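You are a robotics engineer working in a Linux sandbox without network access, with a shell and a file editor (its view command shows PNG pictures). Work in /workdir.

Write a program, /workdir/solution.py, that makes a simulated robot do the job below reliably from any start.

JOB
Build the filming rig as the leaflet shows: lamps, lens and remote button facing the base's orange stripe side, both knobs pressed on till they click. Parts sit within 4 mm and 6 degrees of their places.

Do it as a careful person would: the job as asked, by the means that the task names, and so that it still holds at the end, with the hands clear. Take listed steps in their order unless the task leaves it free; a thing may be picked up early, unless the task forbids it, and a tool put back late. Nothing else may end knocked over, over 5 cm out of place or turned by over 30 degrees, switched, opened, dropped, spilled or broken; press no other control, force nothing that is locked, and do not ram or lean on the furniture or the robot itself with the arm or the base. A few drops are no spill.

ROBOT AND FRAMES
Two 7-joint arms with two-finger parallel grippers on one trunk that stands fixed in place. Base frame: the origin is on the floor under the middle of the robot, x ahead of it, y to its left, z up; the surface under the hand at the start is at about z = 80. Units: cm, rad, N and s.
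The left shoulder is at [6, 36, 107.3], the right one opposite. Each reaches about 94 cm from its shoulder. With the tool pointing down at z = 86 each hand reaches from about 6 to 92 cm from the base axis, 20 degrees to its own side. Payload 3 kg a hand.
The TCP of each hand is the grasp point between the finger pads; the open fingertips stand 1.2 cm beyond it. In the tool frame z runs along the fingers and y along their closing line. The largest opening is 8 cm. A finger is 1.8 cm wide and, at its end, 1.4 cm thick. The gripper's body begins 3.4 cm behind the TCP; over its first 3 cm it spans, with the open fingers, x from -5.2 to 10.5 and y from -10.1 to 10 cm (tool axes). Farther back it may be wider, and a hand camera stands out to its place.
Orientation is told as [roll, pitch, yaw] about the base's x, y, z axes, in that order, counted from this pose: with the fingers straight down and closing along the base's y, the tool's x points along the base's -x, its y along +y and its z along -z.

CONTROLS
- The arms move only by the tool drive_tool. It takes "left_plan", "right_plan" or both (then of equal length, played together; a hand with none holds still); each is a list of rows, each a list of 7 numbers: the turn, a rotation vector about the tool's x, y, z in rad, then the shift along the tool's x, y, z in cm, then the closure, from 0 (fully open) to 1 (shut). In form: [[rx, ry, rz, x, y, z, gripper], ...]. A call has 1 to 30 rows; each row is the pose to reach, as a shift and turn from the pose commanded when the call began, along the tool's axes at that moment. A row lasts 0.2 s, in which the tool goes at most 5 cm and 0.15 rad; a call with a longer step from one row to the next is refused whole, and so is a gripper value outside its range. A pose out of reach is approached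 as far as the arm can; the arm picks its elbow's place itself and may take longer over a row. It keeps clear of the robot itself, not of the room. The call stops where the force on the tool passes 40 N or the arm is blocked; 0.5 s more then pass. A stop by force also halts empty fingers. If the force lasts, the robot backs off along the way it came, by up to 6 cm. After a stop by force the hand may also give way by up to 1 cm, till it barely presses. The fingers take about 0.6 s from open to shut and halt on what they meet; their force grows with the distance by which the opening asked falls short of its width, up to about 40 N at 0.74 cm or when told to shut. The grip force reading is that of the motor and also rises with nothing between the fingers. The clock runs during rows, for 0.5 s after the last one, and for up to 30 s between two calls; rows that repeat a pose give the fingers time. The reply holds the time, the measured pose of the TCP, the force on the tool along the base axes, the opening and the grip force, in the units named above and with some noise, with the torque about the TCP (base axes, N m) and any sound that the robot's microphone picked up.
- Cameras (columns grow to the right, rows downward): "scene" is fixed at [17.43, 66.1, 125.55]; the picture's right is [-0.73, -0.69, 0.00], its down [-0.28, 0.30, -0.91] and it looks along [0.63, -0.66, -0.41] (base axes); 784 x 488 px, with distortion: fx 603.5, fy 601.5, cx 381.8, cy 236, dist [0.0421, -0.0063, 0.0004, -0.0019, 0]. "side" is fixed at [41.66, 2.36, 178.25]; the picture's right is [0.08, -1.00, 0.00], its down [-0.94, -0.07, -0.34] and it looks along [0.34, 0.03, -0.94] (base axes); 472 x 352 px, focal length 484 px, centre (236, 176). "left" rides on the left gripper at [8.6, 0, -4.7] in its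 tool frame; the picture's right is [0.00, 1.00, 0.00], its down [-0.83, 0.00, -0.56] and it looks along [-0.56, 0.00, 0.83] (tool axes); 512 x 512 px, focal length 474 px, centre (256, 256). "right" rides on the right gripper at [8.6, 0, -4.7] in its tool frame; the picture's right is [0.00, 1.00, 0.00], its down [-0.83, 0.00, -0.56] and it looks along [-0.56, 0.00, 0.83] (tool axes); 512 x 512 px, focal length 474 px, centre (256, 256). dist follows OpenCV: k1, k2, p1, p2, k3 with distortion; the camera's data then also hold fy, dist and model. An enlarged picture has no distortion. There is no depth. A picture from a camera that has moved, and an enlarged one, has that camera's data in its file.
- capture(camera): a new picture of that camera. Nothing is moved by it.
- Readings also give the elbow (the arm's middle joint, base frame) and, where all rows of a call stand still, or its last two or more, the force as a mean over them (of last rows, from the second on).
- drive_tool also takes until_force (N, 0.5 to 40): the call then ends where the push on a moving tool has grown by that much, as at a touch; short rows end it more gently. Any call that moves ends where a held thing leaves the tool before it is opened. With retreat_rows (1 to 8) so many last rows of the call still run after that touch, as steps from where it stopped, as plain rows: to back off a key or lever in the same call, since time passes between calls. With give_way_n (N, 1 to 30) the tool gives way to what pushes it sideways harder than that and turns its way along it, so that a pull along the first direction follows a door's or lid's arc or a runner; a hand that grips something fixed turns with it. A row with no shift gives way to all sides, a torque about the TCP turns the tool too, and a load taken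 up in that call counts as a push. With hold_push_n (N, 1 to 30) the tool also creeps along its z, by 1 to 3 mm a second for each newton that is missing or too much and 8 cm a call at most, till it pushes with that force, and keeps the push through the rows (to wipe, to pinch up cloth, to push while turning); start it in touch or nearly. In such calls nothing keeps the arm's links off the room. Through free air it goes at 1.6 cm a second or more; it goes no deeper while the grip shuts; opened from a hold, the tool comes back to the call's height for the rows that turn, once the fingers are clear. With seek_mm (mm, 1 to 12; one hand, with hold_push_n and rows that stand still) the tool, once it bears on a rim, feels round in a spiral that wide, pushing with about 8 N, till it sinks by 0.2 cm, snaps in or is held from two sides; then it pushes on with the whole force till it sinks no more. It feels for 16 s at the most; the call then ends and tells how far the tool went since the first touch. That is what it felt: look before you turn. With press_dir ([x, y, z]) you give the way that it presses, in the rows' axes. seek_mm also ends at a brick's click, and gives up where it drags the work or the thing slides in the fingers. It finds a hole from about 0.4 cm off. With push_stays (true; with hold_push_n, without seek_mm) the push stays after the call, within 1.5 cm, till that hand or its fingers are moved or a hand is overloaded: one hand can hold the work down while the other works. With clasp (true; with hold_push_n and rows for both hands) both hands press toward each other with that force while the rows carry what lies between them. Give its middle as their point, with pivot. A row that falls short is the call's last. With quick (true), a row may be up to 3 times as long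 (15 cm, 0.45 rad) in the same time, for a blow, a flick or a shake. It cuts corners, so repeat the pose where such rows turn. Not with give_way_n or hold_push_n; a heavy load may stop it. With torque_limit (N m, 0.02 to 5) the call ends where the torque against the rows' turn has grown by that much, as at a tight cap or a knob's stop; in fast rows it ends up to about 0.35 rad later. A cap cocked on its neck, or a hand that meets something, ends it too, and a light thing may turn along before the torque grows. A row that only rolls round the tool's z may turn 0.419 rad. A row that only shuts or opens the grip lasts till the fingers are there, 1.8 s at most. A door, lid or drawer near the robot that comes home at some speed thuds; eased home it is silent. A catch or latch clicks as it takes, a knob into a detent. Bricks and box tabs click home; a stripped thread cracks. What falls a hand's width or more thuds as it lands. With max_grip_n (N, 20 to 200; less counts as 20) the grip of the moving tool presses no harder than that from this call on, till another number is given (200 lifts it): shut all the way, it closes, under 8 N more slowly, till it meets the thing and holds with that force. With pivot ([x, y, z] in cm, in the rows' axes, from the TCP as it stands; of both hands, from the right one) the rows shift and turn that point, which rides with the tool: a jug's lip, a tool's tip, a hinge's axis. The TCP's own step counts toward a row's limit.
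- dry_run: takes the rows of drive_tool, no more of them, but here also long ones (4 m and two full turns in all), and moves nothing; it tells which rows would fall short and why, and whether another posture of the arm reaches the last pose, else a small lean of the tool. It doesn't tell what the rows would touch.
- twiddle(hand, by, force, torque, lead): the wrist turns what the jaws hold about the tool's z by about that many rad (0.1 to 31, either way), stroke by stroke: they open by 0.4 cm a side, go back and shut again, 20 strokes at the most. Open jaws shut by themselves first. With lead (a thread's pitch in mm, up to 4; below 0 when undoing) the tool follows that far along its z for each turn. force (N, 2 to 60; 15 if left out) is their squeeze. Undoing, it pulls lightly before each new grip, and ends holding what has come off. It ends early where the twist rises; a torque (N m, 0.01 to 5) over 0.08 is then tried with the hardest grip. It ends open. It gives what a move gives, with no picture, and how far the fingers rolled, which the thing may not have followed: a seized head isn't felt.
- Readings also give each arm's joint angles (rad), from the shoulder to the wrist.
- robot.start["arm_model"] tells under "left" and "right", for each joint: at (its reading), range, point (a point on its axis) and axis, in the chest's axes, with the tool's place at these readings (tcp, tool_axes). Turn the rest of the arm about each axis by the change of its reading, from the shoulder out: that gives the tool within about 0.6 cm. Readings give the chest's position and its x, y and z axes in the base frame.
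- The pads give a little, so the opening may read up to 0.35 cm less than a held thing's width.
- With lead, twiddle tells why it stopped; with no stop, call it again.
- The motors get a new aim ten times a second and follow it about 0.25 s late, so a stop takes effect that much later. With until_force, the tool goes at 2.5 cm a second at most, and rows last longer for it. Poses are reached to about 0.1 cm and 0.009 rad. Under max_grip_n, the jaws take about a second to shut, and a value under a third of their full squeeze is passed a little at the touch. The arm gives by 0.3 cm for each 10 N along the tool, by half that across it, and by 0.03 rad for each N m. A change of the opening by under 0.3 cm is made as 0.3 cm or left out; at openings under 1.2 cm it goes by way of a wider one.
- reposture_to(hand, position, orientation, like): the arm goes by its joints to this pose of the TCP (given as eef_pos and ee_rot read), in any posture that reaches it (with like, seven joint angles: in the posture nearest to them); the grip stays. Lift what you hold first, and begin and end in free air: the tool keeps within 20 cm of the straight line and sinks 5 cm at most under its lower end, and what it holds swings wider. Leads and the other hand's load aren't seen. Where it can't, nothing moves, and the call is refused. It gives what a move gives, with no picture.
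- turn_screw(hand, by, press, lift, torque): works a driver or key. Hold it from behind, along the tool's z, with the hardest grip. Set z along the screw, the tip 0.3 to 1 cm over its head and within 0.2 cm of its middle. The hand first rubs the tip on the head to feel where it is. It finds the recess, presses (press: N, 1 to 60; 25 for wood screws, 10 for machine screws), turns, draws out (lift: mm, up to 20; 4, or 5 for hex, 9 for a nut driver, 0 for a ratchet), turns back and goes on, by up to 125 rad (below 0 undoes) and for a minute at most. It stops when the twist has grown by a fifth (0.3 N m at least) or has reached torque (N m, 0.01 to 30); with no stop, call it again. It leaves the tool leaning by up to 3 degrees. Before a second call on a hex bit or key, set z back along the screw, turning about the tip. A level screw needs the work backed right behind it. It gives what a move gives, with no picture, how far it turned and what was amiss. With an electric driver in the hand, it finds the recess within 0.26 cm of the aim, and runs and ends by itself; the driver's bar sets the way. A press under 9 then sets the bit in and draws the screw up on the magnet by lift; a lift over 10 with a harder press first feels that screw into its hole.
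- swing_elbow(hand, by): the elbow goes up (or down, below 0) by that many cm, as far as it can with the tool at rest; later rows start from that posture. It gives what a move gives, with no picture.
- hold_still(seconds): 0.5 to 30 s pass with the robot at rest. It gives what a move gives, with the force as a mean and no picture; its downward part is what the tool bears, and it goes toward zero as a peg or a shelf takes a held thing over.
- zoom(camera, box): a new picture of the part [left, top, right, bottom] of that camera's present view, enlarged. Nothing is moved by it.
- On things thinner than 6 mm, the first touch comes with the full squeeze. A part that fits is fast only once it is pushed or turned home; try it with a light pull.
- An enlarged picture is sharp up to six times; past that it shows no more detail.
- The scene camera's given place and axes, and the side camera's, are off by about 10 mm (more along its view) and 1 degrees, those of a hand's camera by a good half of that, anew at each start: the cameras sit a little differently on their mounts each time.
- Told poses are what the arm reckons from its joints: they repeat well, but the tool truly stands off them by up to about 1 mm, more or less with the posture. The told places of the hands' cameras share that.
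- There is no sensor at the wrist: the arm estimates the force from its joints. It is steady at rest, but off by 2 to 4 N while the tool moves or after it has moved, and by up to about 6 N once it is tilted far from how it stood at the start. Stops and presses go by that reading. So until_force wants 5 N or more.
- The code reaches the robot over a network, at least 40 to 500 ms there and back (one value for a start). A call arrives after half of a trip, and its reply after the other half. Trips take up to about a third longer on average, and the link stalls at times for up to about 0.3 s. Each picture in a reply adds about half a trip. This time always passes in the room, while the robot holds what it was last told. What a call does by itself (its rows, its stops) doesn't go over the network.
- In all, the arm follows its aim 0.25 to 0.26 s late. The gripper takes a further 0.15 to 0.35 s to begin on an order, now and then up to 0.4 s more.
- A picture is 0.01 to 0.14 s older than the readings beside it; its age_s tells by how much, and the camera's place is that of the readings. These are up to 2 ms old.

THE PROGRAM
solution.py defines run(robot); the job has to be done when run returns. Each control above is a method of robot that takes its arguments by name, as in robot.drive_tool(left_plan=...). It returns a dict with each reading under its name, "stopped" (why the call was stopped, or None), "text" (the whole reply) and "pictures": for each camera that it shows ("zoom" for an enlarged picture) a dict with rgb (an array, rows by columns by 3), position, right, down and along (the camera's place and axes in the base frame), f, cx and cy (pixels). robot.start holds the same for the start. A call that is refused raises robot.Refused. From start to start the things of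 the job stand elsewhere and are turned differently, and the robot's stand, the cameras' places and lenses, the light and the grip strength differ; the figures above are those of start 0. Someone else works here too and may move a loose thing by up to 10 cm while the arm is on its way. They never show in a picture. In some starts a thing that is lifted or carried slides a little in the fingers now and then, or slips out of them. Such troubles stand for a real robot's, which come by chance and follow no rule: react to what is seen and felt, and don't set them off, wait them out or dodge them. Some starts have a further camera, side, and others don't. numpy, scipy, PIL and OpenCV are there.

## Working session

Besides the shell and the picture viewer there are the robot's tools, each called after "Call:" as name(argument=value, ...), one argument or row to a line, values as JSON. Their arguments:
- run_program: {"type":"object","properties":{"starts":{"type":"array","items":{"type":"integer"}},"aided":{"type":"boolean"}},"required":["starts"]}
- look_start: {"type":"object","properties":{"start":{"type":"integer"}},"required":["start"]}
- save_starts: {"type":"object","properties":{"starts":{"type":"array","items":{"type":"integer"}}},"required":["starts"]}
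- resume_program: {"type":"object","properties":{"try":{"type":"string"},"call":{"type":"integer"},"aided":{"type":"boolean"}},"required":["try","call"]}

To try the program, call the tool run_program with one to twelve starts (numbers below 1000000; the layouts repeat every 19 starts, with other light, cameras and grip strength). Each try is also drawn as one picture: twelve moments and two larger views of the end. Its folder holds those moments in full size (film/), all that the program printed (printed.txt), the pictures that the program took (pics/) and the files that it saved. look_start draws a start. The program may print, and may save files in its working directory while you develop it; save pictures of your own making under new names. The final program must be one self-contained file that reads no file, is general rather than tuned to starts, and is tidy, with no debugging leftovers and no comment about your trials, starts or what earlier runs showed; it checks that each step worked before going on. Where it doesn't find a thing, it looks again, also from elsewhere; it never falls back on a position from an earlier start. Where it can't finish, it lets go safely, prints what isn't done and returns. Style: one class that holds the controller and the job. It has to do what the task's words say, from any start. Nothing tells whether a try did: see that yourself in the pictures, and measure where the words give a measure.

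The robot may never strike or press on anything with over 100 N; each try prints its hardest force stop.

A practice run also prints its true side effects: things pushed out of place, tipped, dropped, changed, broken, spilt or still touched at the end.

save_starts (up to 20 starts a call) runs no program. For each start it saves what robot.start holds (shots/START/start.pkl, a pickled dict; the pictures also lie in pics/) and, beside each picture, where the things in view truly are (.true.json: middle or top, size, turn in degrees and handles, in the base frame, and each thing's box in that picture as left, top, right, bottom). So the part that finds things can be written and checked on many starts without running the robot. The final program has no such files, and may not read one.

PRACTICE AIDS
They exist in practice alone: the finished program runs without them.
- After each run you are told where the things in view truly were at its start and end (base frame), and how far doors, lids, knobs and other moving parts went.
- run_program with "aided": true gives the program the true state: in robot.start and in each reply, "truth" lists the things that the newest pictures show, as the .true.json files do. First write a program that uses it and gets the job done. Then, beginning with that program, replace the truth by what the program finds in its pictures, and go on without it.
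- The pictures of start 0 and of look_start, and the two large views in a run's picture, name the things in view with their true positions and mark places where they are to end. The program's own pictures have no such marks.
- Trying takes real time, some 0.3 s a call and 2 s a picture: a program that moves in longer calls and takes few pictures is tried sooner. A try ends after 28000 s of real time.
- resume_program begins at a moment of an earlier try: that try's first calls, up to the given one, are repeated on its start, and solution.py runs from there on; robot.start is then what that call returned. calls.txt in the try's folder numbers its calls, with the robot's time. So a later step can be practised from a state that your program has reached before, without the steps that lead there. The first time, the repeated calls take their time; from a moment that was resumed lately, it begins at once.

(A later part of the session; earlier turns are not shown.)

View /tmp/a.png

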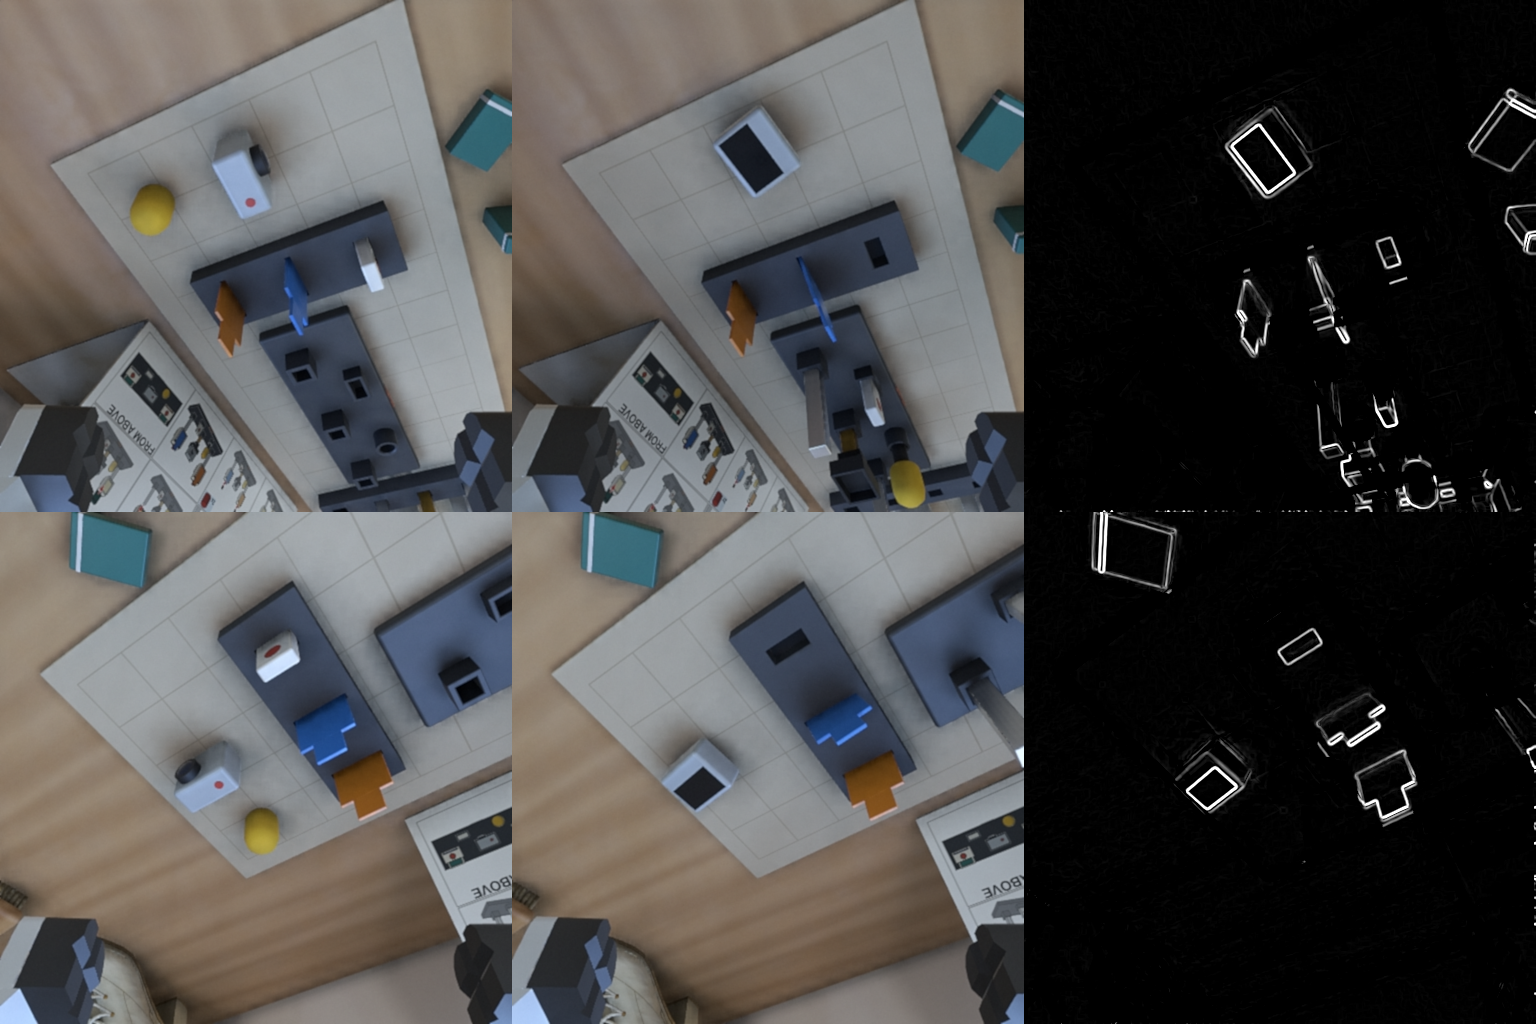

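```bash
cd /workdir; wc -l src/*; cat build.sh; cat src/a_geometry.py src/b_shapes.py
```

```text
   88 src/a_geometry.py
  213 src/b_shapes.py
  315 src/c_vision.py
  206 src/d_plan.py
  758 src/e_job.py
 1580 total
#!/bin/bash
# ./build.sh final | ./build.sh [number or list of steps whose part the harness lets fall] ["('run', call)" to resume from]
cd /workdir
cat src/[a-e]_*.py > solution.py
[ "$1" = final ] || sed "s/DROPSPEC/${1:-0}/; s/RESUMESPEC/${2:-None}/" dev/harness.py >> solution.py
python3 -c "import ast;ast.parse(open('solution.py').read())" && wc -l solution.py
"""Builds the filming rig with two arms, guided by the hand cameras.

Every part is known by its shape. Its pose is found by fitting that shape's edges and colours to pictures. A search
over grasps then picks a hand and a grip that reach both the part and its seat without touching anything else.
Units are cm, rad and N. A part's frame has its origin under its middle, z up, and its front toward -x.
"""
import itertools
import re
from types import SimpleNamespace as Record

import cv2
import numpy as np
from numpy.linalg import inv as inverse
from scipy.optimize import least_squares
from scipy.spatial.transform import Rotation

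X, Y, Z = np.eye(3)
CORNERS = np.array(list(itertools.product((-1, 1), repeat=3)))


# ---------------------------------------------------------------- geometry

def frame(rotation=np.eye(3), position=(0, 0, 0)):
    """A 4 x 4 pose, or a stack of them."""
    out = np.zeros(np.broadcast_shapes(np.shape(rotation)[:-2], np.shape(position)[:-1]) + (4, 4))
    out[..., :3, :3], out[..., :3, 3], out[..., 3, 3] = rotation, position, 1
    return out


def shift(vector):
    return frame(position=vector)


def turn(vector):
    vector = np.asarray(vector, float)
    return frame(Rotation.from_rotvec(vector.reshape(-1, 3)).as_matrix().reshape(vector.shape + (3,)))


def apply(pose, points):
    return points @ np.swapaxes(pose[..., :3, :3], -1, -2) + (pose[..., None, :3, 3] if pose.ndim > 2 else pose[:3, 3])


def nudge(pose, change):
    """Shifts a pose by change[:3] and turns it about its origin by change[3:], both along the outer axes."""
    return frame(turn(change[..., 3:6])[..., :3, :3] @ pose[..., :3, :3], pose[..., :3, 3] + change[..., :3])


def difference(pose, start):
    """The nudge that takes start to pose."""
    rotation = Rotation.from_matrix(pose[..., :3, :3] @ np.swapaxes(start[..., :3, :3], -1, -2))
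    return np.concatenate([pose[..., :3, 3] - start[..., :3, 3], rotation.as_rotvec()], -1)


def close(pose, other, limit):
    """Are two poses within so many cm of each other, with a turn counted at an arm of 5 cm?"""
    return norm(difference(pose, other) * [1, 1, 1, 5, 5, 5]) < limit


def tipping(start, end):
    """The rotation vector that takes one direction to another the shortest way."""
    return unit(np.cross(start, end)) * np.arccos(np.clip(dot(start, end), -1, 1))[..., None]


def doubt(position, rotation, lever=(0, 0, 0)):
    """The covariance of a nudge, from its deviations; lever leads from the centre of turning to the origin."""
    root = np.diag(np.r_[np.broadcast_to(position, 3), np.broadcast_to(rotation, 3)]).astype(float)
    root[:3, 3:] = np.cross(root[3:, 3:], lever).T
    return root @ root.T


def norm(v):
    return np.linalg.norm(v, axis=-1)


def unit(v):
    return v / (norm(v)[..., None] + 1e-12)


def dot(a, b):
    return (a * b).sum(-1)


def between(a, b, step):
    """The middles of equal stretches from a to b, each about step long."""
    count = max(1, round(np.linalg.norm(np.subtract(b, a)) / step))
    return a + np.multiply.outer((np.arange(count) + 0.5) / count, np.subtract(b, a))


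# ---------------------------------------------------------------- shapes
# A piece lists edge samples (point, tangent, the two faces' normals, bevel radius), flank samples of round pieces
# (point on the axis, axis, radius, outward slope, side), skin samples (point, normal, colour) and a solid box.

RED, TEAL, YELLOW, BLUE, ORANGE, GOLD, PALE, SILVER, DARK, SLATE, CREAM = range(11)
COLOUR_RANGES = np.array([  # from and to, of log(red / green), log(blue / green) and log(brightness / 100)
    [0.4, 1.3, -0.3, 0.3, -1, 1], [-1, -0.2, -0.25, 0.2, -1.2, 1], [0.03, 0.33, -1.6, -0.55, -0.6, 1],
    [-1, -0.25, 0.3, 0.9, -1, 1], [0.37, 0.9, -1.3, -0.35, -1, 1], [0, 0.33, -1, -0.35, -1.2, 1],
    [-0.12, 0.19, -0.3, 0.2, -0.25, 1], [-0.12, 0.17, -0.15, 0.2, -0.7, 1], [-0.17, 0.2, -0.15, 0.3, -3, -0.25],
    [-0.17, 0.11, 0, 0.3, -3, 0.35], [-0.05, 0.22, -0.75, -0.22, -0.5, 1]])


def extent(*spans):
    """Middle and half size of a box; each span is (from, to) or a half size about zero."""
    low, high = np.array([(-s, s) if np.isscalar(s) else sorted(s) for s in spans], float).T
    return (low + high) / 2, (high - low) / 2


def line(a, b, normal, other=None, bevel=0.0, step=0.3):
    rest = np.r_[unit(np.subtract(b, a)), normal, normal if other is None else other, bevel]
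    return [np.r_[p, rest] for p in between(a, b, max(step, norm(np.subtract(b, a)) / 30))]


def block(x, y, z, colour, bevel=0.04):
    middle, half = extent(x, y, z)
    inner, edges, skin = half - bevel, [], []
    for k, sign in itertools.product(range(3), (-1, 1)):
        along, a, b = np.roll(np.eye(3), -k, 0) * [[1], [sign], [1]]
        for side in (-b, b):
            centre = middle + (a + side) * inner
            edges += line(centre - along * inner, centre + along * inner, a, side, bevel)
        for p, q in itertools.product(*(between(-d * inner, d * inner, max(0.5, d @ half / 5)) for d in (along, b))):
            skin.append(np.r_[middle + a * half + p + q, a, colour])
    return Record(edges=edges, flanks=[], skin=skin, solids=[np.r_[middle, half]])


def outline(x, y, z, normal):
    """The rim of a square hole or the border of a flat mark; the span along normal is a single level."""
    middle, half = extent(x, y, z)
    a, b = np.diag(half)[half > 0]
    corners = middle + np.array([a + b, a - b, -a - b, b - a, a + b])
    edges = sum((line(p, q, normal) for p, q in zip(corners, corners[1:])), [])
    return Record(edges=edges, flanks=[], skin=[], solids=[])


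def lathe(profile, colour, at=(0, 0, 0), axis=Z, smooth=False):
    """A solid of revolution; the (radius, height) profile runs from its foot to its top."""
    profile = np.array([(0, profile[0][1]), *profile, (0, profile[-1][1])], float)
    normals = unit(np.diff(profile, axis=0))[:, ::-1] * [1, -1]
    count = int(np.clip(24 * profile[:, 0].max(), 12, 32))
    spokes = turn(np.outer(np.arange(count) * 2 * np.pi / count, axis))[:, :3, :3] @ Y
    edges, flanks, skin = [], [], []
    for (r, h), a, b in zip(profile[1:], normals, normals[1:]):
        edges += [np.r_[at + r * s + h * axis, np.cross(axis, s), a[0] * s + a[1] * axis, b[0] * s + b[1] * axis,
                        -1e-6 * smooth] for s in spokes]
    for a, b, n in zip(profile, profile[1:], normals):
        skin += [np.r_[at + r * s + h * axis, n[0] * s + n[1] * axis, colour]
                 for r, h in between(a, b, 0.6) for s in spokes[::2] if norm(b - a) > 0.25]
        if n[0] > 0.3:
            flanks += [np.r_[at + h * axis, axis, r, n, side] for r, h in between(a, b, 0.3) for side in (-1, 1)]
    low, high = profile[[0, -1], 1]
    half = np.where(axis, (high - low) / 2, profile[:, 0].max())
    return Record(edges=edges, flanks=flanks, skin=skin, solids=[np.r_[at + axis * (low + high) / 2, half]])


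def disc(radius, colour, at, axis):
    """A round mark: a button, or the mouth of a round hole."""
    return lathe([(radius, -0.02), (radius, 0.01)], colour, at, axis, smooth=True)


def shape(*pieces):
    """Joins pieces, leaving out the seams between flush blocks; each sample gets the number of its solid."""
    edges, flanks, skin, solids = [], [], [], []
    for piece in pieces:
        solids += piece.solids
        for rows, more in ((edges, piece.edges), (flanks, piece.flanks), (skin, piece.skin)):
            rows += [np.r_[row, len(solids) - 1] for row in more]
    edges, skin, solids = np.array(edges), np.array(skin), np.array(solids)
    a, b, bevel = edges[:, 6:9], edges[:, 9:12], edges[:, 12:13]
    past_a, past_b, past_both = (within(solids, edges[:, :3] + bevel * (a + b) + 0.05 * way)
                                 for way in (a - b, b - a, a + b))
    seam = (past_a | past_b) & ~past_both & (bevel[:, 0] > 0)
    return bounded(solids, edges=edges[~seam], flanks=np.reshape(flanks, (-1, 11)), skin=skin, aspects=None,
                   colour=np.bincount(np.int32(skin[:, 6])).argmax())


def within(solids, points):
    return (np.abs(points[..., None, :] - solids[:, :3]) < solids[:, 3:]).all(-1).any(-1)


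def bounded(solids, **more):
    low, high = (solids[:, :3] - solids[:, 3:]).min(0), (solids[:, :3] + solids[:, 3:]).max(0)
    return Record(solids=solids, middle=(low + high) / 2, half=(high - low) / 2, **more)


def boxes(*spans):
    """A form that is only ever kept clear of."""
    return bounded(np.array([np.concatenate(extent(*span)) for span in spans]))


def level(z):
    return z, z


def fingertips(opening):
    """The fingers' ends, with the edges that the hand's own camera sees, in the tool's frame."""
    pieces = []
    for side in (-1, 1):
        inside, seam, outside = side * (opening / 2 + np.array([0.25, 0.92, 1.43]))
        pad = block(0.9, (inside, seam), (-0.62, 0.9), DARK)
        shell = block(0.9, (seam, outside), (-0.62, 0.9), SILVER)
        ends = (([0.9, seam, -0.62], [0.9, seam, 0.9]), ([0.7, inside, 1.08], [0.7, seam, 1.08]),
                ([0.9, inside, -0.62], [0.9, seam, -0.62]))
        pad.edges = [row for a, b in ends for row in line(a, b, X, -X, step=0.1)]
        shell.edges = line([0.9, outside, -0.62], [0.9, outside, 0.6], X, -X, step=0.2)
        pieces += [pad, shell]
    return shape(*pieces)


def finger_boxes(narrow, wide):
    """The room that the fingers sweep between two openings, in the tool's frame."""
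    return [(x, (side * (narrow / 2 + inner), side * (wide / 2 + outer)), z) for side in (-1, 1)
            for x, inner, outer, z in ((0.9, 0, 1.45, (-0.65, 0.9)), (0.7, 0, 1.45, (0.9, 1.15)),
                                       (1.05, 0.6, 2.6, (-3.4, -0.65)))]


def hand_form(narrow, wide):
    """The fingers, the gripper's body, its socket, the camera with its stalk, and the wrist."""
    return boxes(*finger_boxes(narrow, wide), (2.3, 10.1, (-5, -3.4)), (3.2, 10.1, (-10, -5)),
                 ((-5.2, 0), 1.8, (-8.4, -4.4)), ((7.3, 11), 1.7, (-8.2, -4.2)), ((3, 9), 1, (-10, -6)),
                 (5.5, 5.5, (-15, -10)), (7, 7, (-27, -15)))


POST_SOCKETS = [(1.8, y) for y in (11, 0, -11)]
SHAPES = {
    'base': shape(
        block(5, 15, (0, 1.6), SLATE, 0.45), block((-5.02, -4.9), 2, (0.5, 1.17), ORANGE, 0),
        lathe([(1.35, 1.6), (1.35, 3.6)], SLATE, (-2.6, 5.6, 0)), disc(1.05, DARK, (-2.6, 5.6, 3.6), Z),
        block((-3.58, -1.62), (-7.5, -3.7), (1.5, 3.2), SLATE, 0.08),
        outline((-3.28, -1.92), (-7.18, -4.02), level(3.2), Z),
        *[piece for x, y in POST_SOCKETS for piece in (
            block((x - 1.3, x + 1.3), (y - 1.3, y + 1.3), (1.5, 4), SLATE, 0.1),
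            outline((x - 0.857, x + 0.857), (y - 0.857, y + 0.857), level(4), Z))]),
    'mat': shape(block(13.75, 39.45, (-0.5, 0), PALE)),
    'narrow rack': shape(block(11.5, 2.4, (0, 2), SLATE)),
    'wide rack': shape(block(9.5, 3.4, (0, 2), SLATE)),
    'microphone': shape(
        lathe([(0.9, 0), (0.9, 4.5)], DARK), lathe([(0.9, 4.5), (0.9, 6.9), (0.75, 7.3)], SILVER)),
    'remote': shape(block(0.6, 1.5, (0, 5.2), PALE, 0.2), disc(0.75, RED, (-0.63, 0, 3.8), -X)),
    'windshield': shape(
        lathe([(1.45, 0), (1.7, 0.4), (1.7, 2.8), (1.45, 3.6), (0.7, 4.1), (0.1, 4.2)], YELLOW, smooth=True),
        disc(1.05, DARK, (0, 0, 0), -Z)),
    'short post': shape(block(0.79, 0.79, (0, 7), GOLD)),
    'long post': shape(block(0.79, 0.79, (0, 11), SILVER)),
    'cradle': shape(
        block(1.8, 3.1, (1.9, 3.5), DARK, 0.07), outline(1.5, 2.8, level(3.5), Z),
        block(1.29, 1.29, (0, 2), DARK, 0.08), outline(0.85, 0.85, level(0), -Z)),
    'camera': shape(
        block(1.39, 2.69, (0, 4.6), PALE, 0.33), disc(0.4, RED, (0, 1.4, 4.65), Z),
        lathe([(1.18, 1.39), (1.18, 2.18)], DARK, (0, -0.8, 3), -X)),
    'lamp': shape(
        block(1.3, 2.8, (0, 6.2), PALE, 0.1), outline(0.85, 0.85, level(0), -Z),
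        block((1.2, 3.35), 2.3, (0, 2.8), PALE), outline((1.3, 3.03), 1.95, level(2.8), Z),
        lathe([(0.3, 6.2), (0.3, 6.85), (0.2, 7)], SILVER, (0.1, 0, 0)),
        block((-2.05, -1.3), 2, (0, 0.37), PALE), block((-1.34, -1.25), 2.1, (0.8, 5.75), CREAM, 0),
        *[block(x, side * np.array(y), (0, 5.8), PALE)
          for side in (-1, 1) for x, y in (((-2.05, -1.3), (2.4, 2.8)), ((-2.05, -1.73), (2, 2.4)))]),
    'battery': shape(block(0.8, 1.9, (0, 5.2), TEAL, 0.16), block(0.81, 1.91, (4.4, 4.8), PALE, 0)),
    'orange filter': shape(block(0.15, 2.34, (0, 5.6), ORANGE), block(0.15, 1.2, (5.5, 7.8), ORANGE)),
    'blue filter': shape(block(0.15, 2.34, (0, 5.6), BLUE), block(0.15, 1.2, (5.5, 7.8), BLUE)),
    'knob': shape(lathe([(0.9, 0), (0.9, 1.4), (0.8, 1.5)], RED), disc(0.42, DARK, (0, 0, 0), -Z)),
}


def hidden(points, eye, solids):
    """For each point and each box (middle, half size): does the box hide the point from eye?"""
    ray = (eye - points)[:, None] + 1e-9
    middle, width = (solids[:, :3] - points[:, None]) / ray, np.abs(solids[:, 3:] / ray)
    enter, leave = (middle - width).max(2), (middle + width).min(2)
    return (leave - np.maximum(enter, 0) > 0.001) & (enter < 1)


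def in_sight(form, eye, rows, weights):
    """The rows (point first, solid's number last) that weigh and that no other solid of the form hides."""
    rows, weights = rows[weights > 0.02], weights[weights > 0.02]
    clear = ~(hidden(rows[:, :3], eye, form.solids) & (rows[:, -1:] != np.arange(len(form.solids)))).any(1)
    return np.c_[rows[clear, :-1], weights[clear]]


def edges_seen(form, eye):
    """Rows of point, tangent and weight for the outlines and creases that show from eye."""
    e, f = form.edges, form.flanks
    point, a, b, bevel = e[:, :3], e[:, 6:9], e[:, 9:12], e[:, 12]
    fa, fb = dot(eye - point, a) - bevel, dot(eye - point, b) - bevel
    border = fa * fb < 0
    normal = unit(np.where(border[:, None], a * np.abs(fb)[:, None] + b * np.abs(fa)[:, None], a + b))
    crease = (fa > 0) * (bevel >= 0) * np.where(dot(a, b) > 0.99, 1, 0.5) / (1 + (180 * bevel / norm(eye - point)) ** 2)
    axis, (radius, outward, upward, side) = f[:, 3:6], f[:, 6:10].T[..., None]
    height = dot(eye - f[:, :3], axis)[:, None]
    across = eye - f[:, :3] - height * axis
    cos = (radius - upward * height / outward) / (norm(across)[:, None] + 1e-9)
    spoke = cos * unit(across) + side * np.sqrt(np.clip(1 - cos ** 2, 0, 1)) * np.cross(axis, unit(across))
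    rows = np.r_[np.c_[point + normal * bevel[:, None], e[:, 3:6], e[:, -1]],
                 np.c_[f[:, :3] + spoke * radius, axis * outward - spoke * upward, f[:, -1]]]
    return in_sight(form, eye, rows, np.r_[np.where(border, 1, crease), np.abs(cos[:, 0]) < 0.95])


def skin_seen(form, eye):
    """Rows of point, colour and weight for the faces that show from eye."""
    facing = dot(unit(eye - form.skin[:, :3]), form.skin[:, 3:6])
    return in_sight(form, eye, form.skin[:, [0, 1, 2, 6, 7]], facing * (facing > 0.2))
```

```bash
cd /workdir; cat src/c_vision.py
```

```text
# ---------------------------------------------------------------- vision

RANDOM = np.random.default_rng(0)
OUTLOOKS = unit(RANDOM.standard_normal((300, 3)))
RESTS = turn(np.pi / 2 * np.array([0 * X, X, -X, Y, -Y, 2 * X]))
UPRIGHT, FLAT, ASKEW = RESTS[:1], RESTS[[0, 0, *range(6)]], frame(Rotation.random(500, 0).as_matrix())
ANY_LIE = [(0, FLAT), (1.8, FLAT), (0, ASKEW), (1.5, ASKEW)]
DRIFT = doubt(0.04, 0.002)


def edge_maps(gx, gy, grain):
    """A gradient with its strength, and the distance to its ridges for each of eight directions."""
    size = np.hypot(gx, gy)
    dx, dy = (np.take_along_axis(g, size.argmax(2)[..., None], 2)[..., 0] for g in (gx, gy))
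    ridges = cv2.Canny(*(np.int16(100 * g) for g in (dx, dy)), 300 * grain + 70, 450 * grain + 100, L2gradient=True)
    heading = np.arctan2(dx, -dy) * 8 / np.pi
    distance = [cv2.distanceTransform(np.uint8((ridges == 0) | (np.abs((heading - k + 4) % 8 - 4) > 1.1)),
                                      cv2.DIST_L2, 3) for k in range(8)]
    return dict(gx=gx, gy=gy, grain=grain, strength=size.max(2), distance=np.array(distance))


def picture_from(data):
    """Prepares a picture: its edges, without fine ruled lines and soft shading, and its likeness to each colour."""
    soft = cv2.GaussianBlur(data['rgb'].astype(np.float32), (0, 0), 0.8)
    unruled = np.sqrt(np.minimum(cv2.morphologyEx(soft, cv2.MORPH_CLOSE, np.ones((5, 5))), 1.13 * soft) + 20)
    slope = np.array([cv2.Sobel(unruled, cv2.CV_32F, *order, scale=2.75) for order in ((1, 0), (0, 1))])
    shading = np.array([cv2.GaussianBlur(g, (0, 0), 4) for g in slope])
    gx, gy = slope * np.clip(1 - (slope * shading).sum(0) / ((slope ** 2).sum(0) + 1e-6), 0, 1)
    red, green, blue = np.log(soft + 8).transpose(2, 0, 1)
    hue = np.array([red - green, blue - green, np.log(soft.max(2) / 100 + 0.08)])
    leeway = np.float32([0.05, 0.07, 0.2])[:, None, None]
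    colours = [1 / (1 + (((hue - np.clip(hue, bounds[::2], bounds[1::2])) / leeway) ** 2).sum(0))
               for bounds in np.float32(COLOUR_RANGES)[..., None, None]]
    framed = np.pad(np.ones(np.subtract(red.shape, 8), bool), 4)
    return Record(**edge_maps(gx, gy, float(np.median(np.hypot(gx, gy).max(2)))), colours=np.array(colours),
                  brightness=soft.max(2), framed=framed, free=framed, fingers=[], f=data['f'],
                  lens=np.array([[data['f'], 0, data['cx'] - 0.5], [0, data['f'], data['cy'] - 0.5], Z]))


def project(picture, points):
    """Pixels and depths of points in the robot's frame."""
    rays = apply(inverse(picture.camera), points) @ picture.lens.T
    depth = np.maximum(rays[:, 2], 0.1)
    return rays[:, :2] / depth[:, None], depth


def cell(picture, column, row):
    """The index of a pixel in the flattened picture; what lies outside lands on the border, out of the frame."""
    height, width = picture.free.shape
    return np.int32(np.clip(row + 0.5, 0, height - 1)) * width + np.int32(np.clip(column + 0.5, 0, width - 1))


def shown(picture, points, others=()):
    """Which points does the picture show, given the other things that may stand in between?"""
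    clear = picture.framed.take(cell(picture, *project(picture, points)[0].T))
    eye, target = picture.camera[:3, 3], points.mean(0) if len(points) else 0 * X
    for other in (*picture.fingers, *others):
        local = inverse(other.pose)
        aside = norm(np.cross(apply(other.pose, other.form.middle) - eye, unit(target - eye)))
        if clear.any() and aside < norm(other.form.half) + norm(points - target).max():
            clear[clear] = ~hidden(apply(local, points[clear]), apply(local, eye), other.form.solids).any(1)
    return clear


def steps_across(picture, points, tangents, reach):
    """Looks across edge samples, within reach, for the strongest steps in brightness or colour.

    Gives how each sample's offset grows as it is moved, the pixels to a cm, and the steps' offsets and strengths.
    """
    pixels, depth = project(picture, points)
    along = unit(project(picture, points + 0.01 * tangents)[0] - pixels)
    normal, scale = along[:, ::-1] * [1, -1], picture.f / depth
    span = int(np.clip(reach * np.median(scale), 3, 40)) + 1
    grid = pixels[:, None] + np.arange(-span, span + 1)[:, None] * normal[:, None]
    grids = [np.float32(grid + k * along[:, None]) for k in (-1.5, 0, 1.5)]
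    gx, gy = (sum(cv2.remap(g, at, None, cv2.INTER_LINEAR) for at in grids) / 3 for g in (picture.gx, picture.gy))
    nx, ny = normal.T[:, :, None, None]
    step, aslant = norm(gx * nx + gy * ny), norm(gx * ny - gy * nx)
    before, middle, after = step[:, :-2], step[:, 1:-1], step[:, 2:]
    peak = np.maximum(middle - 2 * aslant[:, 1:-1] - 1.5 * picture.grain, 0) * (middle > before) * (middle >= after)
    offset = np.arange(1 - span, span) + 0.5 * (before - after) / np.minimum(before - 2 * middle + after, -1e-6)
    best = np.argsort(-peak, 1)[:, :5]
    peak, offset = np.take_along_axis(peak, best, 1), np.take_along_axis(offset, best, 1)
    push = np.c_[normal, dot(normal, picture.lens[:2, 2] - pixels) / picture.f] @ picture.camera[:3, :3].T
    return push, scale, np.where(peak > 0, offset, 0) / scale[:, None], peak / (peak + 2)


def fit(picture, form, pose, belief, others=(), reaches=(0.15, 0.08, 0.05)):
    """Draws a pose onto the picture's edges, held by the belief's pose and covariance. None if too little shows.

    A seventh unknown lets the form swell a little, so that its apparent size isn't trusted beyond its known size.
    """
    stiffness = np.diag(np.r_[np.zeros(6), (norm(form.half) / 0.02) ** 2])
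    stiffness[:6, :6] = inverse(belief.cov)
    for reach in reaches:
        rows = edges_seen(form, apply(inverse(pose), picture.camera[:3, 3]))
        whole, rows = rows[:, 6].sum(), rows[shown(picture, apply(pose, rows[:, :3]), others)]
        if len(rows) < 10:
            return None
        arm, tangents, outward = np.array([rows[:, :3], rows[:, 3:6], rows[:, :3] - form.middle]) @ pose[:3, :3].T
        push, scale, offsets, strengths = steps_across(picture, arm + pose[:3, 3], tangents, 1.5 * reach)
        slopes = np.c_[push, np.cross(arm, push), dot(outward, push)]
        strain, change = np.r_[difference(pose, belief.pose), 0], np.zeros(7)
        for tightness in (1, 0.85, 0.7, 0.6, 0.5):
            width = np.maximum(reach * tightness, 1.4 / scale)[:, None]
            votes = strengths / (1 + (2 * (offsets - (slopes @ change)[:, None]) / width) ** 2) ** 2
            best = np.arange(len(rows)), votes.argmax(1)
            weights = votes[best] * rows[:, 6] / (0.03 ** 2 + (0.7 / scale) ** 2)
            information = slopes.T @ (slopes * weights[:, None]) + stiffness
            change = np.linalg.solve(information, slopes.T @ (weights * offsets[best]) - stiffness @ strain)
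        pose = nudge(pose, change)
    misses = (offsets - (slopes @ change)[:, None]) / np.maximum(0.06, 1.3 / scale)[:, None]
    edge = np.average((np.minimum(2 * strengths, 1) / (1 + misses ** 4)).max(1), weights=rows[:, 6])
    quality, strain = edge * colour_match(picture, form, pose, others), difference(pose, belief.pose)
    surprise, seen = strain @ stiffness[:6, :6] @ strain, rows[:, 6].sum()
    return Record(form=form, pose=pose, cov=inverse(information)[:6, :6], share=seen / whole, quality=quality,
                  surprise=surprise, evidence=seen * (quality - 0.3) - 0.3 * surprise)


def colour_match(picture, form, pose, others):
    """How well the faces in view have their colours, from 0.1 to 1; small marks weigh more than their area.

    Glare is excused in part, and so is a paler sheen on a thing that shows its main colour elsewhere.
    """
    skin = skin_seen(form, apply(inverse(pose), picture.camera[:3, 3]))
    skin = skin[shown(picture, apply(pose, skin[:, :3]), others)]
    colours, cells = np.int32(skin[:, 3]), cell(picture, *project(picture, apply(pose, skin[:, :3]))[0].T)
    weights = skin[:, 4] / (np.bincount(colours, skin[:, 4])[colours] + 3) ** 0.3
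    match, brightness = picture.colours.take(colours * picture.free.size + cells), picture.brightness.take(cells)
    sheen = min(1.5 * (match @ weights) / (weights.sum() + 0.4), 0.55) * (colours == form.colour) * (form.colour < PALE)
    excuse = np.where(brightness > 215, 0.7, sheen * (brightness > 125))
    return 0.1 + 0.9 * (np.maximum(match, excuse) @ weights + 0.2) / (weights.sum() + 0.4)


def aspects(form):
    """For each outlook: 40 edge points, the same a little along their edges, and 20 skin points; and their colours."""
    def thinned(rows, count):
        total = np.cumsum(rows[:, -1]) / rows[:, -1].sum()
        return rows[np.searchsorted(total, (np.arange(count) + 0.5) / count)]

    if form.aspects is None:
        eyes = form.middle + 30 * OUTLOOKS
        edges = np.array([thinned(edges_seen(form, eye), 40) for eye in eyes])
        skin = np.array([thinned(skin_seen(form, eye), 20) for eye in eyes])
        points = np.concatenate([edges[..., :3], edges[..., :3] + 0.05 * edges[..., 3:6], skin[..., :3]], 1)
        form.aspects = np.float32(np.insert(points, 3, 1, 2).transpose(0, 2, 1).copy()), np.int32(skin[..., 3])
    return form.aspects


def likeness(picture, form, poses, slack):
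    """A quick score, from 0 to 1, of how well each pose matches the picture to within slack (cm)."""
    if len(poses) > 1000:
        return np.concatenate([likeness(picture, form, half, slack) for half in np.array_split(poses, 2)])
    points, colours = aspects(form)
    relative = inverse(picture.camera) @ poses
    outlook = (np.float32(inverse(relative)[:, :3, 3] - form.middle) @ np.float32(OUTLOOKS.T)).argmax(1)
    column, row, depth = (np.float32(picture.lens @ relative[:, :3]) @ points[outlook]).transpose(1, 0, 2)
    depth = np.maximum(depth, 1)
    column, row = column / depth, row / depth
    cells = cell(picture, column, row)
    free = picture.free.take(cells)
    heading = np.int32(np.arctan2(row[:, 40:80] - row[:, :40], column[:, 40:80] - column[:, :40]) * 8 / np.pi + 8.5) & 7
    miss = picture.distance.take(heading * picture.free.size + cells[:, :40]) / (1 + slack * picture.f / depth[:, :40])
    colour = picture.colours.take(colours[outlook] * picture.free.size + cells[:, 80:])
    return (np.where(free[:, :40], 1 / (1 + miss * miss), 0.35).mean(1)
            * (0.2 + 0.8 * np.where(free[:, 80:], colour, 0.5).mean(1)))


def distinct(form, poses, scores, count, gap):
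    """The best poses, none within gap of a better one."""
    marks, scores, chosen = apply(poses, form.middle + np.diag(form.half)), np.array(scores), []
    while len(chosen) < count and scores.max() > 0:
        chosen.append(scores.argmax())
        scores[norm(marks - marks[chosen[-1]]).max(1) < gap] = 0
    return poses[chosen]


def home_in(pictures, form, poses, step, count):
    """Climbs from the likeliest poses by random nudges of covariance step. Returns the distinct tops, best first."""
    poses = distinct(form, poses, sum(likeness(p, form, poses, 0.25) for p in pictures), count, 0.4)
    for size, slack in ((1, 0.2), (0.7, 0.14), (0.45, 0.1), (0.25, 0.05)):
        changes = size * RANDOM.standard_normal((len(poses), 70, 6)) @ np.linalg.cholesky(step).T
        changes[:, 0] = 0
        trials = nudge(poses[:, None], changes)
        scores = sum(likeness(p, form, trials.reshape(-1, 4, 4), slack) for p in pictures).reshape(len(poses), -1)
        poses = trials[np.arange(len(poses)), scores.argmax(1)]
    return distinct(form, poses, scores.max(1), count, 0.15)


def observe(picture, form, belief, others=()):
    """The best fit of a form near where it is believed to be, or None if too little of that place shows."""
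    first = fit(picture, form, belief.pose, belief, others, (0.3, 0.15, 0.08, 0.05))
    if first is None:
        return None
    poses = nudge(belief.pose, 1.3 * RANDOM.standard_normal((1500, 6)) @ np.linalg.cholesky(belief.cov).T)
    fits = [fit(picture, form, pose, belief, others) for pose in home_in([picture], form, poses, belief.cov / 6, 8)[:3]]
    return max([first] + [found for found in fits if found and found.surprise < 20], key=lambda found: found.evidence)


def inside(thing, points):
    return within(thing.form.solids, apply(inverse(thing.pose), points))


def resting(form, picture, pixels, floor, rests):
    """Poses of the form in one of the rests on the floor (z), randomly turned, with its middle on these pixels."""
    count = len(pixels)
    rays = np.c_[pixels, np.ones(count)] @ (picture.camera[:3, :3] @ inverse(picture.lens)).T
    rest = rests[RANDOM.integers(len(rests), size=count)]
    drop = floor + np.abs(rest[:, 2, :3]) @ form.half - picture.camera[2, 3]
    middles = picture.camera[:3, 3] + rays * (drop / np.minimum(rays[:, 2], -0.2))[:, None]
    return shift(middles) @ turn(np.outer(RANDOM.uniform(0, 2 * np.pi, count), Z)) @ rest @ shift(-form.middle)


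def silhouette(picture, pose, solids):
    """Which pixels do these boxes cover?"""
    mask = np.zeros(picture.free.shape, np.uint8)
    for solid in solids:
        pixels, depth = project(picture, apply(pose, solid[:3] + solid[3:] * CORNERS))
        if depth.min() > 1:
            cv2.fillConvexPoly(mask, cv2.convexHull(np.int32(pixels + 0.5)), 1)
    return mask > 0


def unexplained(picture, others):
    """The picture with its colours faded where it shows a part that is already known."""
    known = np.zeros_like(picture.free)
    for other in others:
        if other.form.half.max() < 8:
            known |= silhouette(picture, other.pose, other.form.solids)
    return Record(**{**vars(picture), 'colours': picture.colours * np.float32(1 - 0.7 * known)})


def backdrop(picture, parts):
    """Where a picture was taken from, and how strong its edges are apart from these parts."""
    covered = np.any([silhouette(picture, part.pose, part.form.solids + np.r_[0 * X, [0.3] * 3]) for part in parts], 0)
    strength = cv2.dilate(np.maximum(picture.strength - 2 * picture.grain, 0) * ~covered, np.ones((5, 5)))
    return Record(strength=strength, camera=picture.camera, lens=picture.lens, hand=picture.hand, tool=picture.tool,
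                  opening=picture.opening)


def changes(picture, old, floor):
    """The picture with those edges faded that an older backdrop, taken from the same place, has too."""
    now, then = (p.lens @ (inverse(p.camera) @ shift(floor * Z))[:3, [0, 1, 3]] for p in (picture, old))
    before = cv2.warpPerspective(old.strength, now @ inverse(then), old.strength.shape[::-1])
    fresh = np.clip(1 - 1.3 * before / (picture.strength + 1e-6), 0, 1)[..., None]
    return Record(**{**vars(picture), **edge_maps(picture.gx * fresh, picture.gy * fresh, picture.grain)})


def leads(picture, form, floor, rests, allowed):
    """The few spots where a picture is most like the form, among those with its colour and near a bold edge."""
    reach = int(2.5 * np.median(form.half) * picture.f / (picture.camera[2, 3] - floor)) + 10
    likely = cv2.dilate(np.uint8(cv2.blur(picture.colours[form.colour], (5, 5)) > 0.5), np.ones((9, 9)))
    bold = cv2.dilate(np.uint8(picture.strength > 9), np.ones((reach, reach)))
    pixels = np.argwhere(likely * bold * picture.free)[:, ::-1]
    pixels = pixels[RANDOM.integers(max(len(pixels), 1), size=min(16000, 8 * len(pixels)))]
    poses = resting(form, picture, pixels, floor, rests)
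    middles = poses[:, :3] @ np.r_[form.middle, 1]
    poses, middles = poses[allowed(middles)], middles[allowed(middles)]
    scores, seeds = likeness(picture, form, poses, 0.3), []
    while len(seeds) < 16 and scores.max(initial=0) > 0.2:
        seeds.append(scores.argmax())
        scores *= np.where(norm(middles - middles[seeds[-1]]) < 2, 0.85, 1)
        scores[seeds] = 0
    if not seeds:
        return []
    poses = home_in([picture], form, poses[seeds], stride(form), 16)
    return [Record(middle=apply(pose, form.middle), score=score, picture=picture)
            for pose, score in zip(poses, likeness(picture, form, poses, 0.1))]


def stride(form):
    return doubt((0.3, 0.3, 0.2), (0.05, 0.05, 0.35 / norm(form.half[:2])), -form.middle)


def confirm(pictures, form, pose, others):
    """Refines a guess through all pictures, and sums up how well those that ought to show it bear it out."""
    place = Record(form=form, pose=pose, cov=doubt(0.25, 0.06, -form.middle), evidence=0, quality=0)
    shares = 0.2
    for picture in pictures:
        found = fit(picture, form, place.pose, place, others, (0.25, 0.12, 0.06))
        if found and found.share > 0.2:
            place.evidence += found.evidence
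            place.quality += (found.quality - place.quality) * found.share / (shares + found.share)
            shares += found.share
            if found.quality > 0.35:
                place.pose, place.cov = found.pose, found.cov + DRIFT
    return place


def best_way_round(pictures, form, poses, others):
    """The best of these poses, or of its half turns about the form's main solid, which may look much alike."""
    def best_of(guesses):
        return max((confirm(pictures, form, pose, others) for pose in guesses), key=lambda place: place.evidence)

    flips = shift(form.solids[0, :3]) @ turn(np.pi * np.array([0 * X, X, Y, Z])) @ shift(-form.solids[0, :3])
    return best_of(best_of(poses).pose @ flips)


def search(pictures, form, floor, others, rests, allowed=lambda middles: middles[:, 0] > 0):
    """Places where the pictures may show the form, best first, leaving aside the other things."""
    pictures = [unexplained(picture, others) for picture in pictures]
    spots = sorted((spot for p in pictures for spot in leads(p, form, floor, rests, allowed)), key=lambda s: -s.score)
    tried, places = [], []
    for spot in spots:
        if len(places) < 6 and spot.score > 0.65 * spots[0].score and all(norm(spot.middle - t) > 1.2 for t in tried):
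            pixel, depth = project(spot.picture, spot.middle[None])
            pixels = pixel + RANDOM.standard_normal((4000, 2)) * max(0.6, form.half.max() / 8) * spot.picture.f / depth
            views = [p for p in pictures if p.free.take(cell(p, *project(p, spot.middle[None])[0].T))]
            poses = resting(form, spot.picture, pixels, floor, rests)
            poses = home_in(views or [spot.picture], form, poses, stride(form), 16)
            places.append(best_way_round(pictures, form, poses[:2], others))
            tried += [spot.middle, apply(places[-1].pose, form.middle)]
    return sorted(places, key=lambda place: -place.evidence)
```

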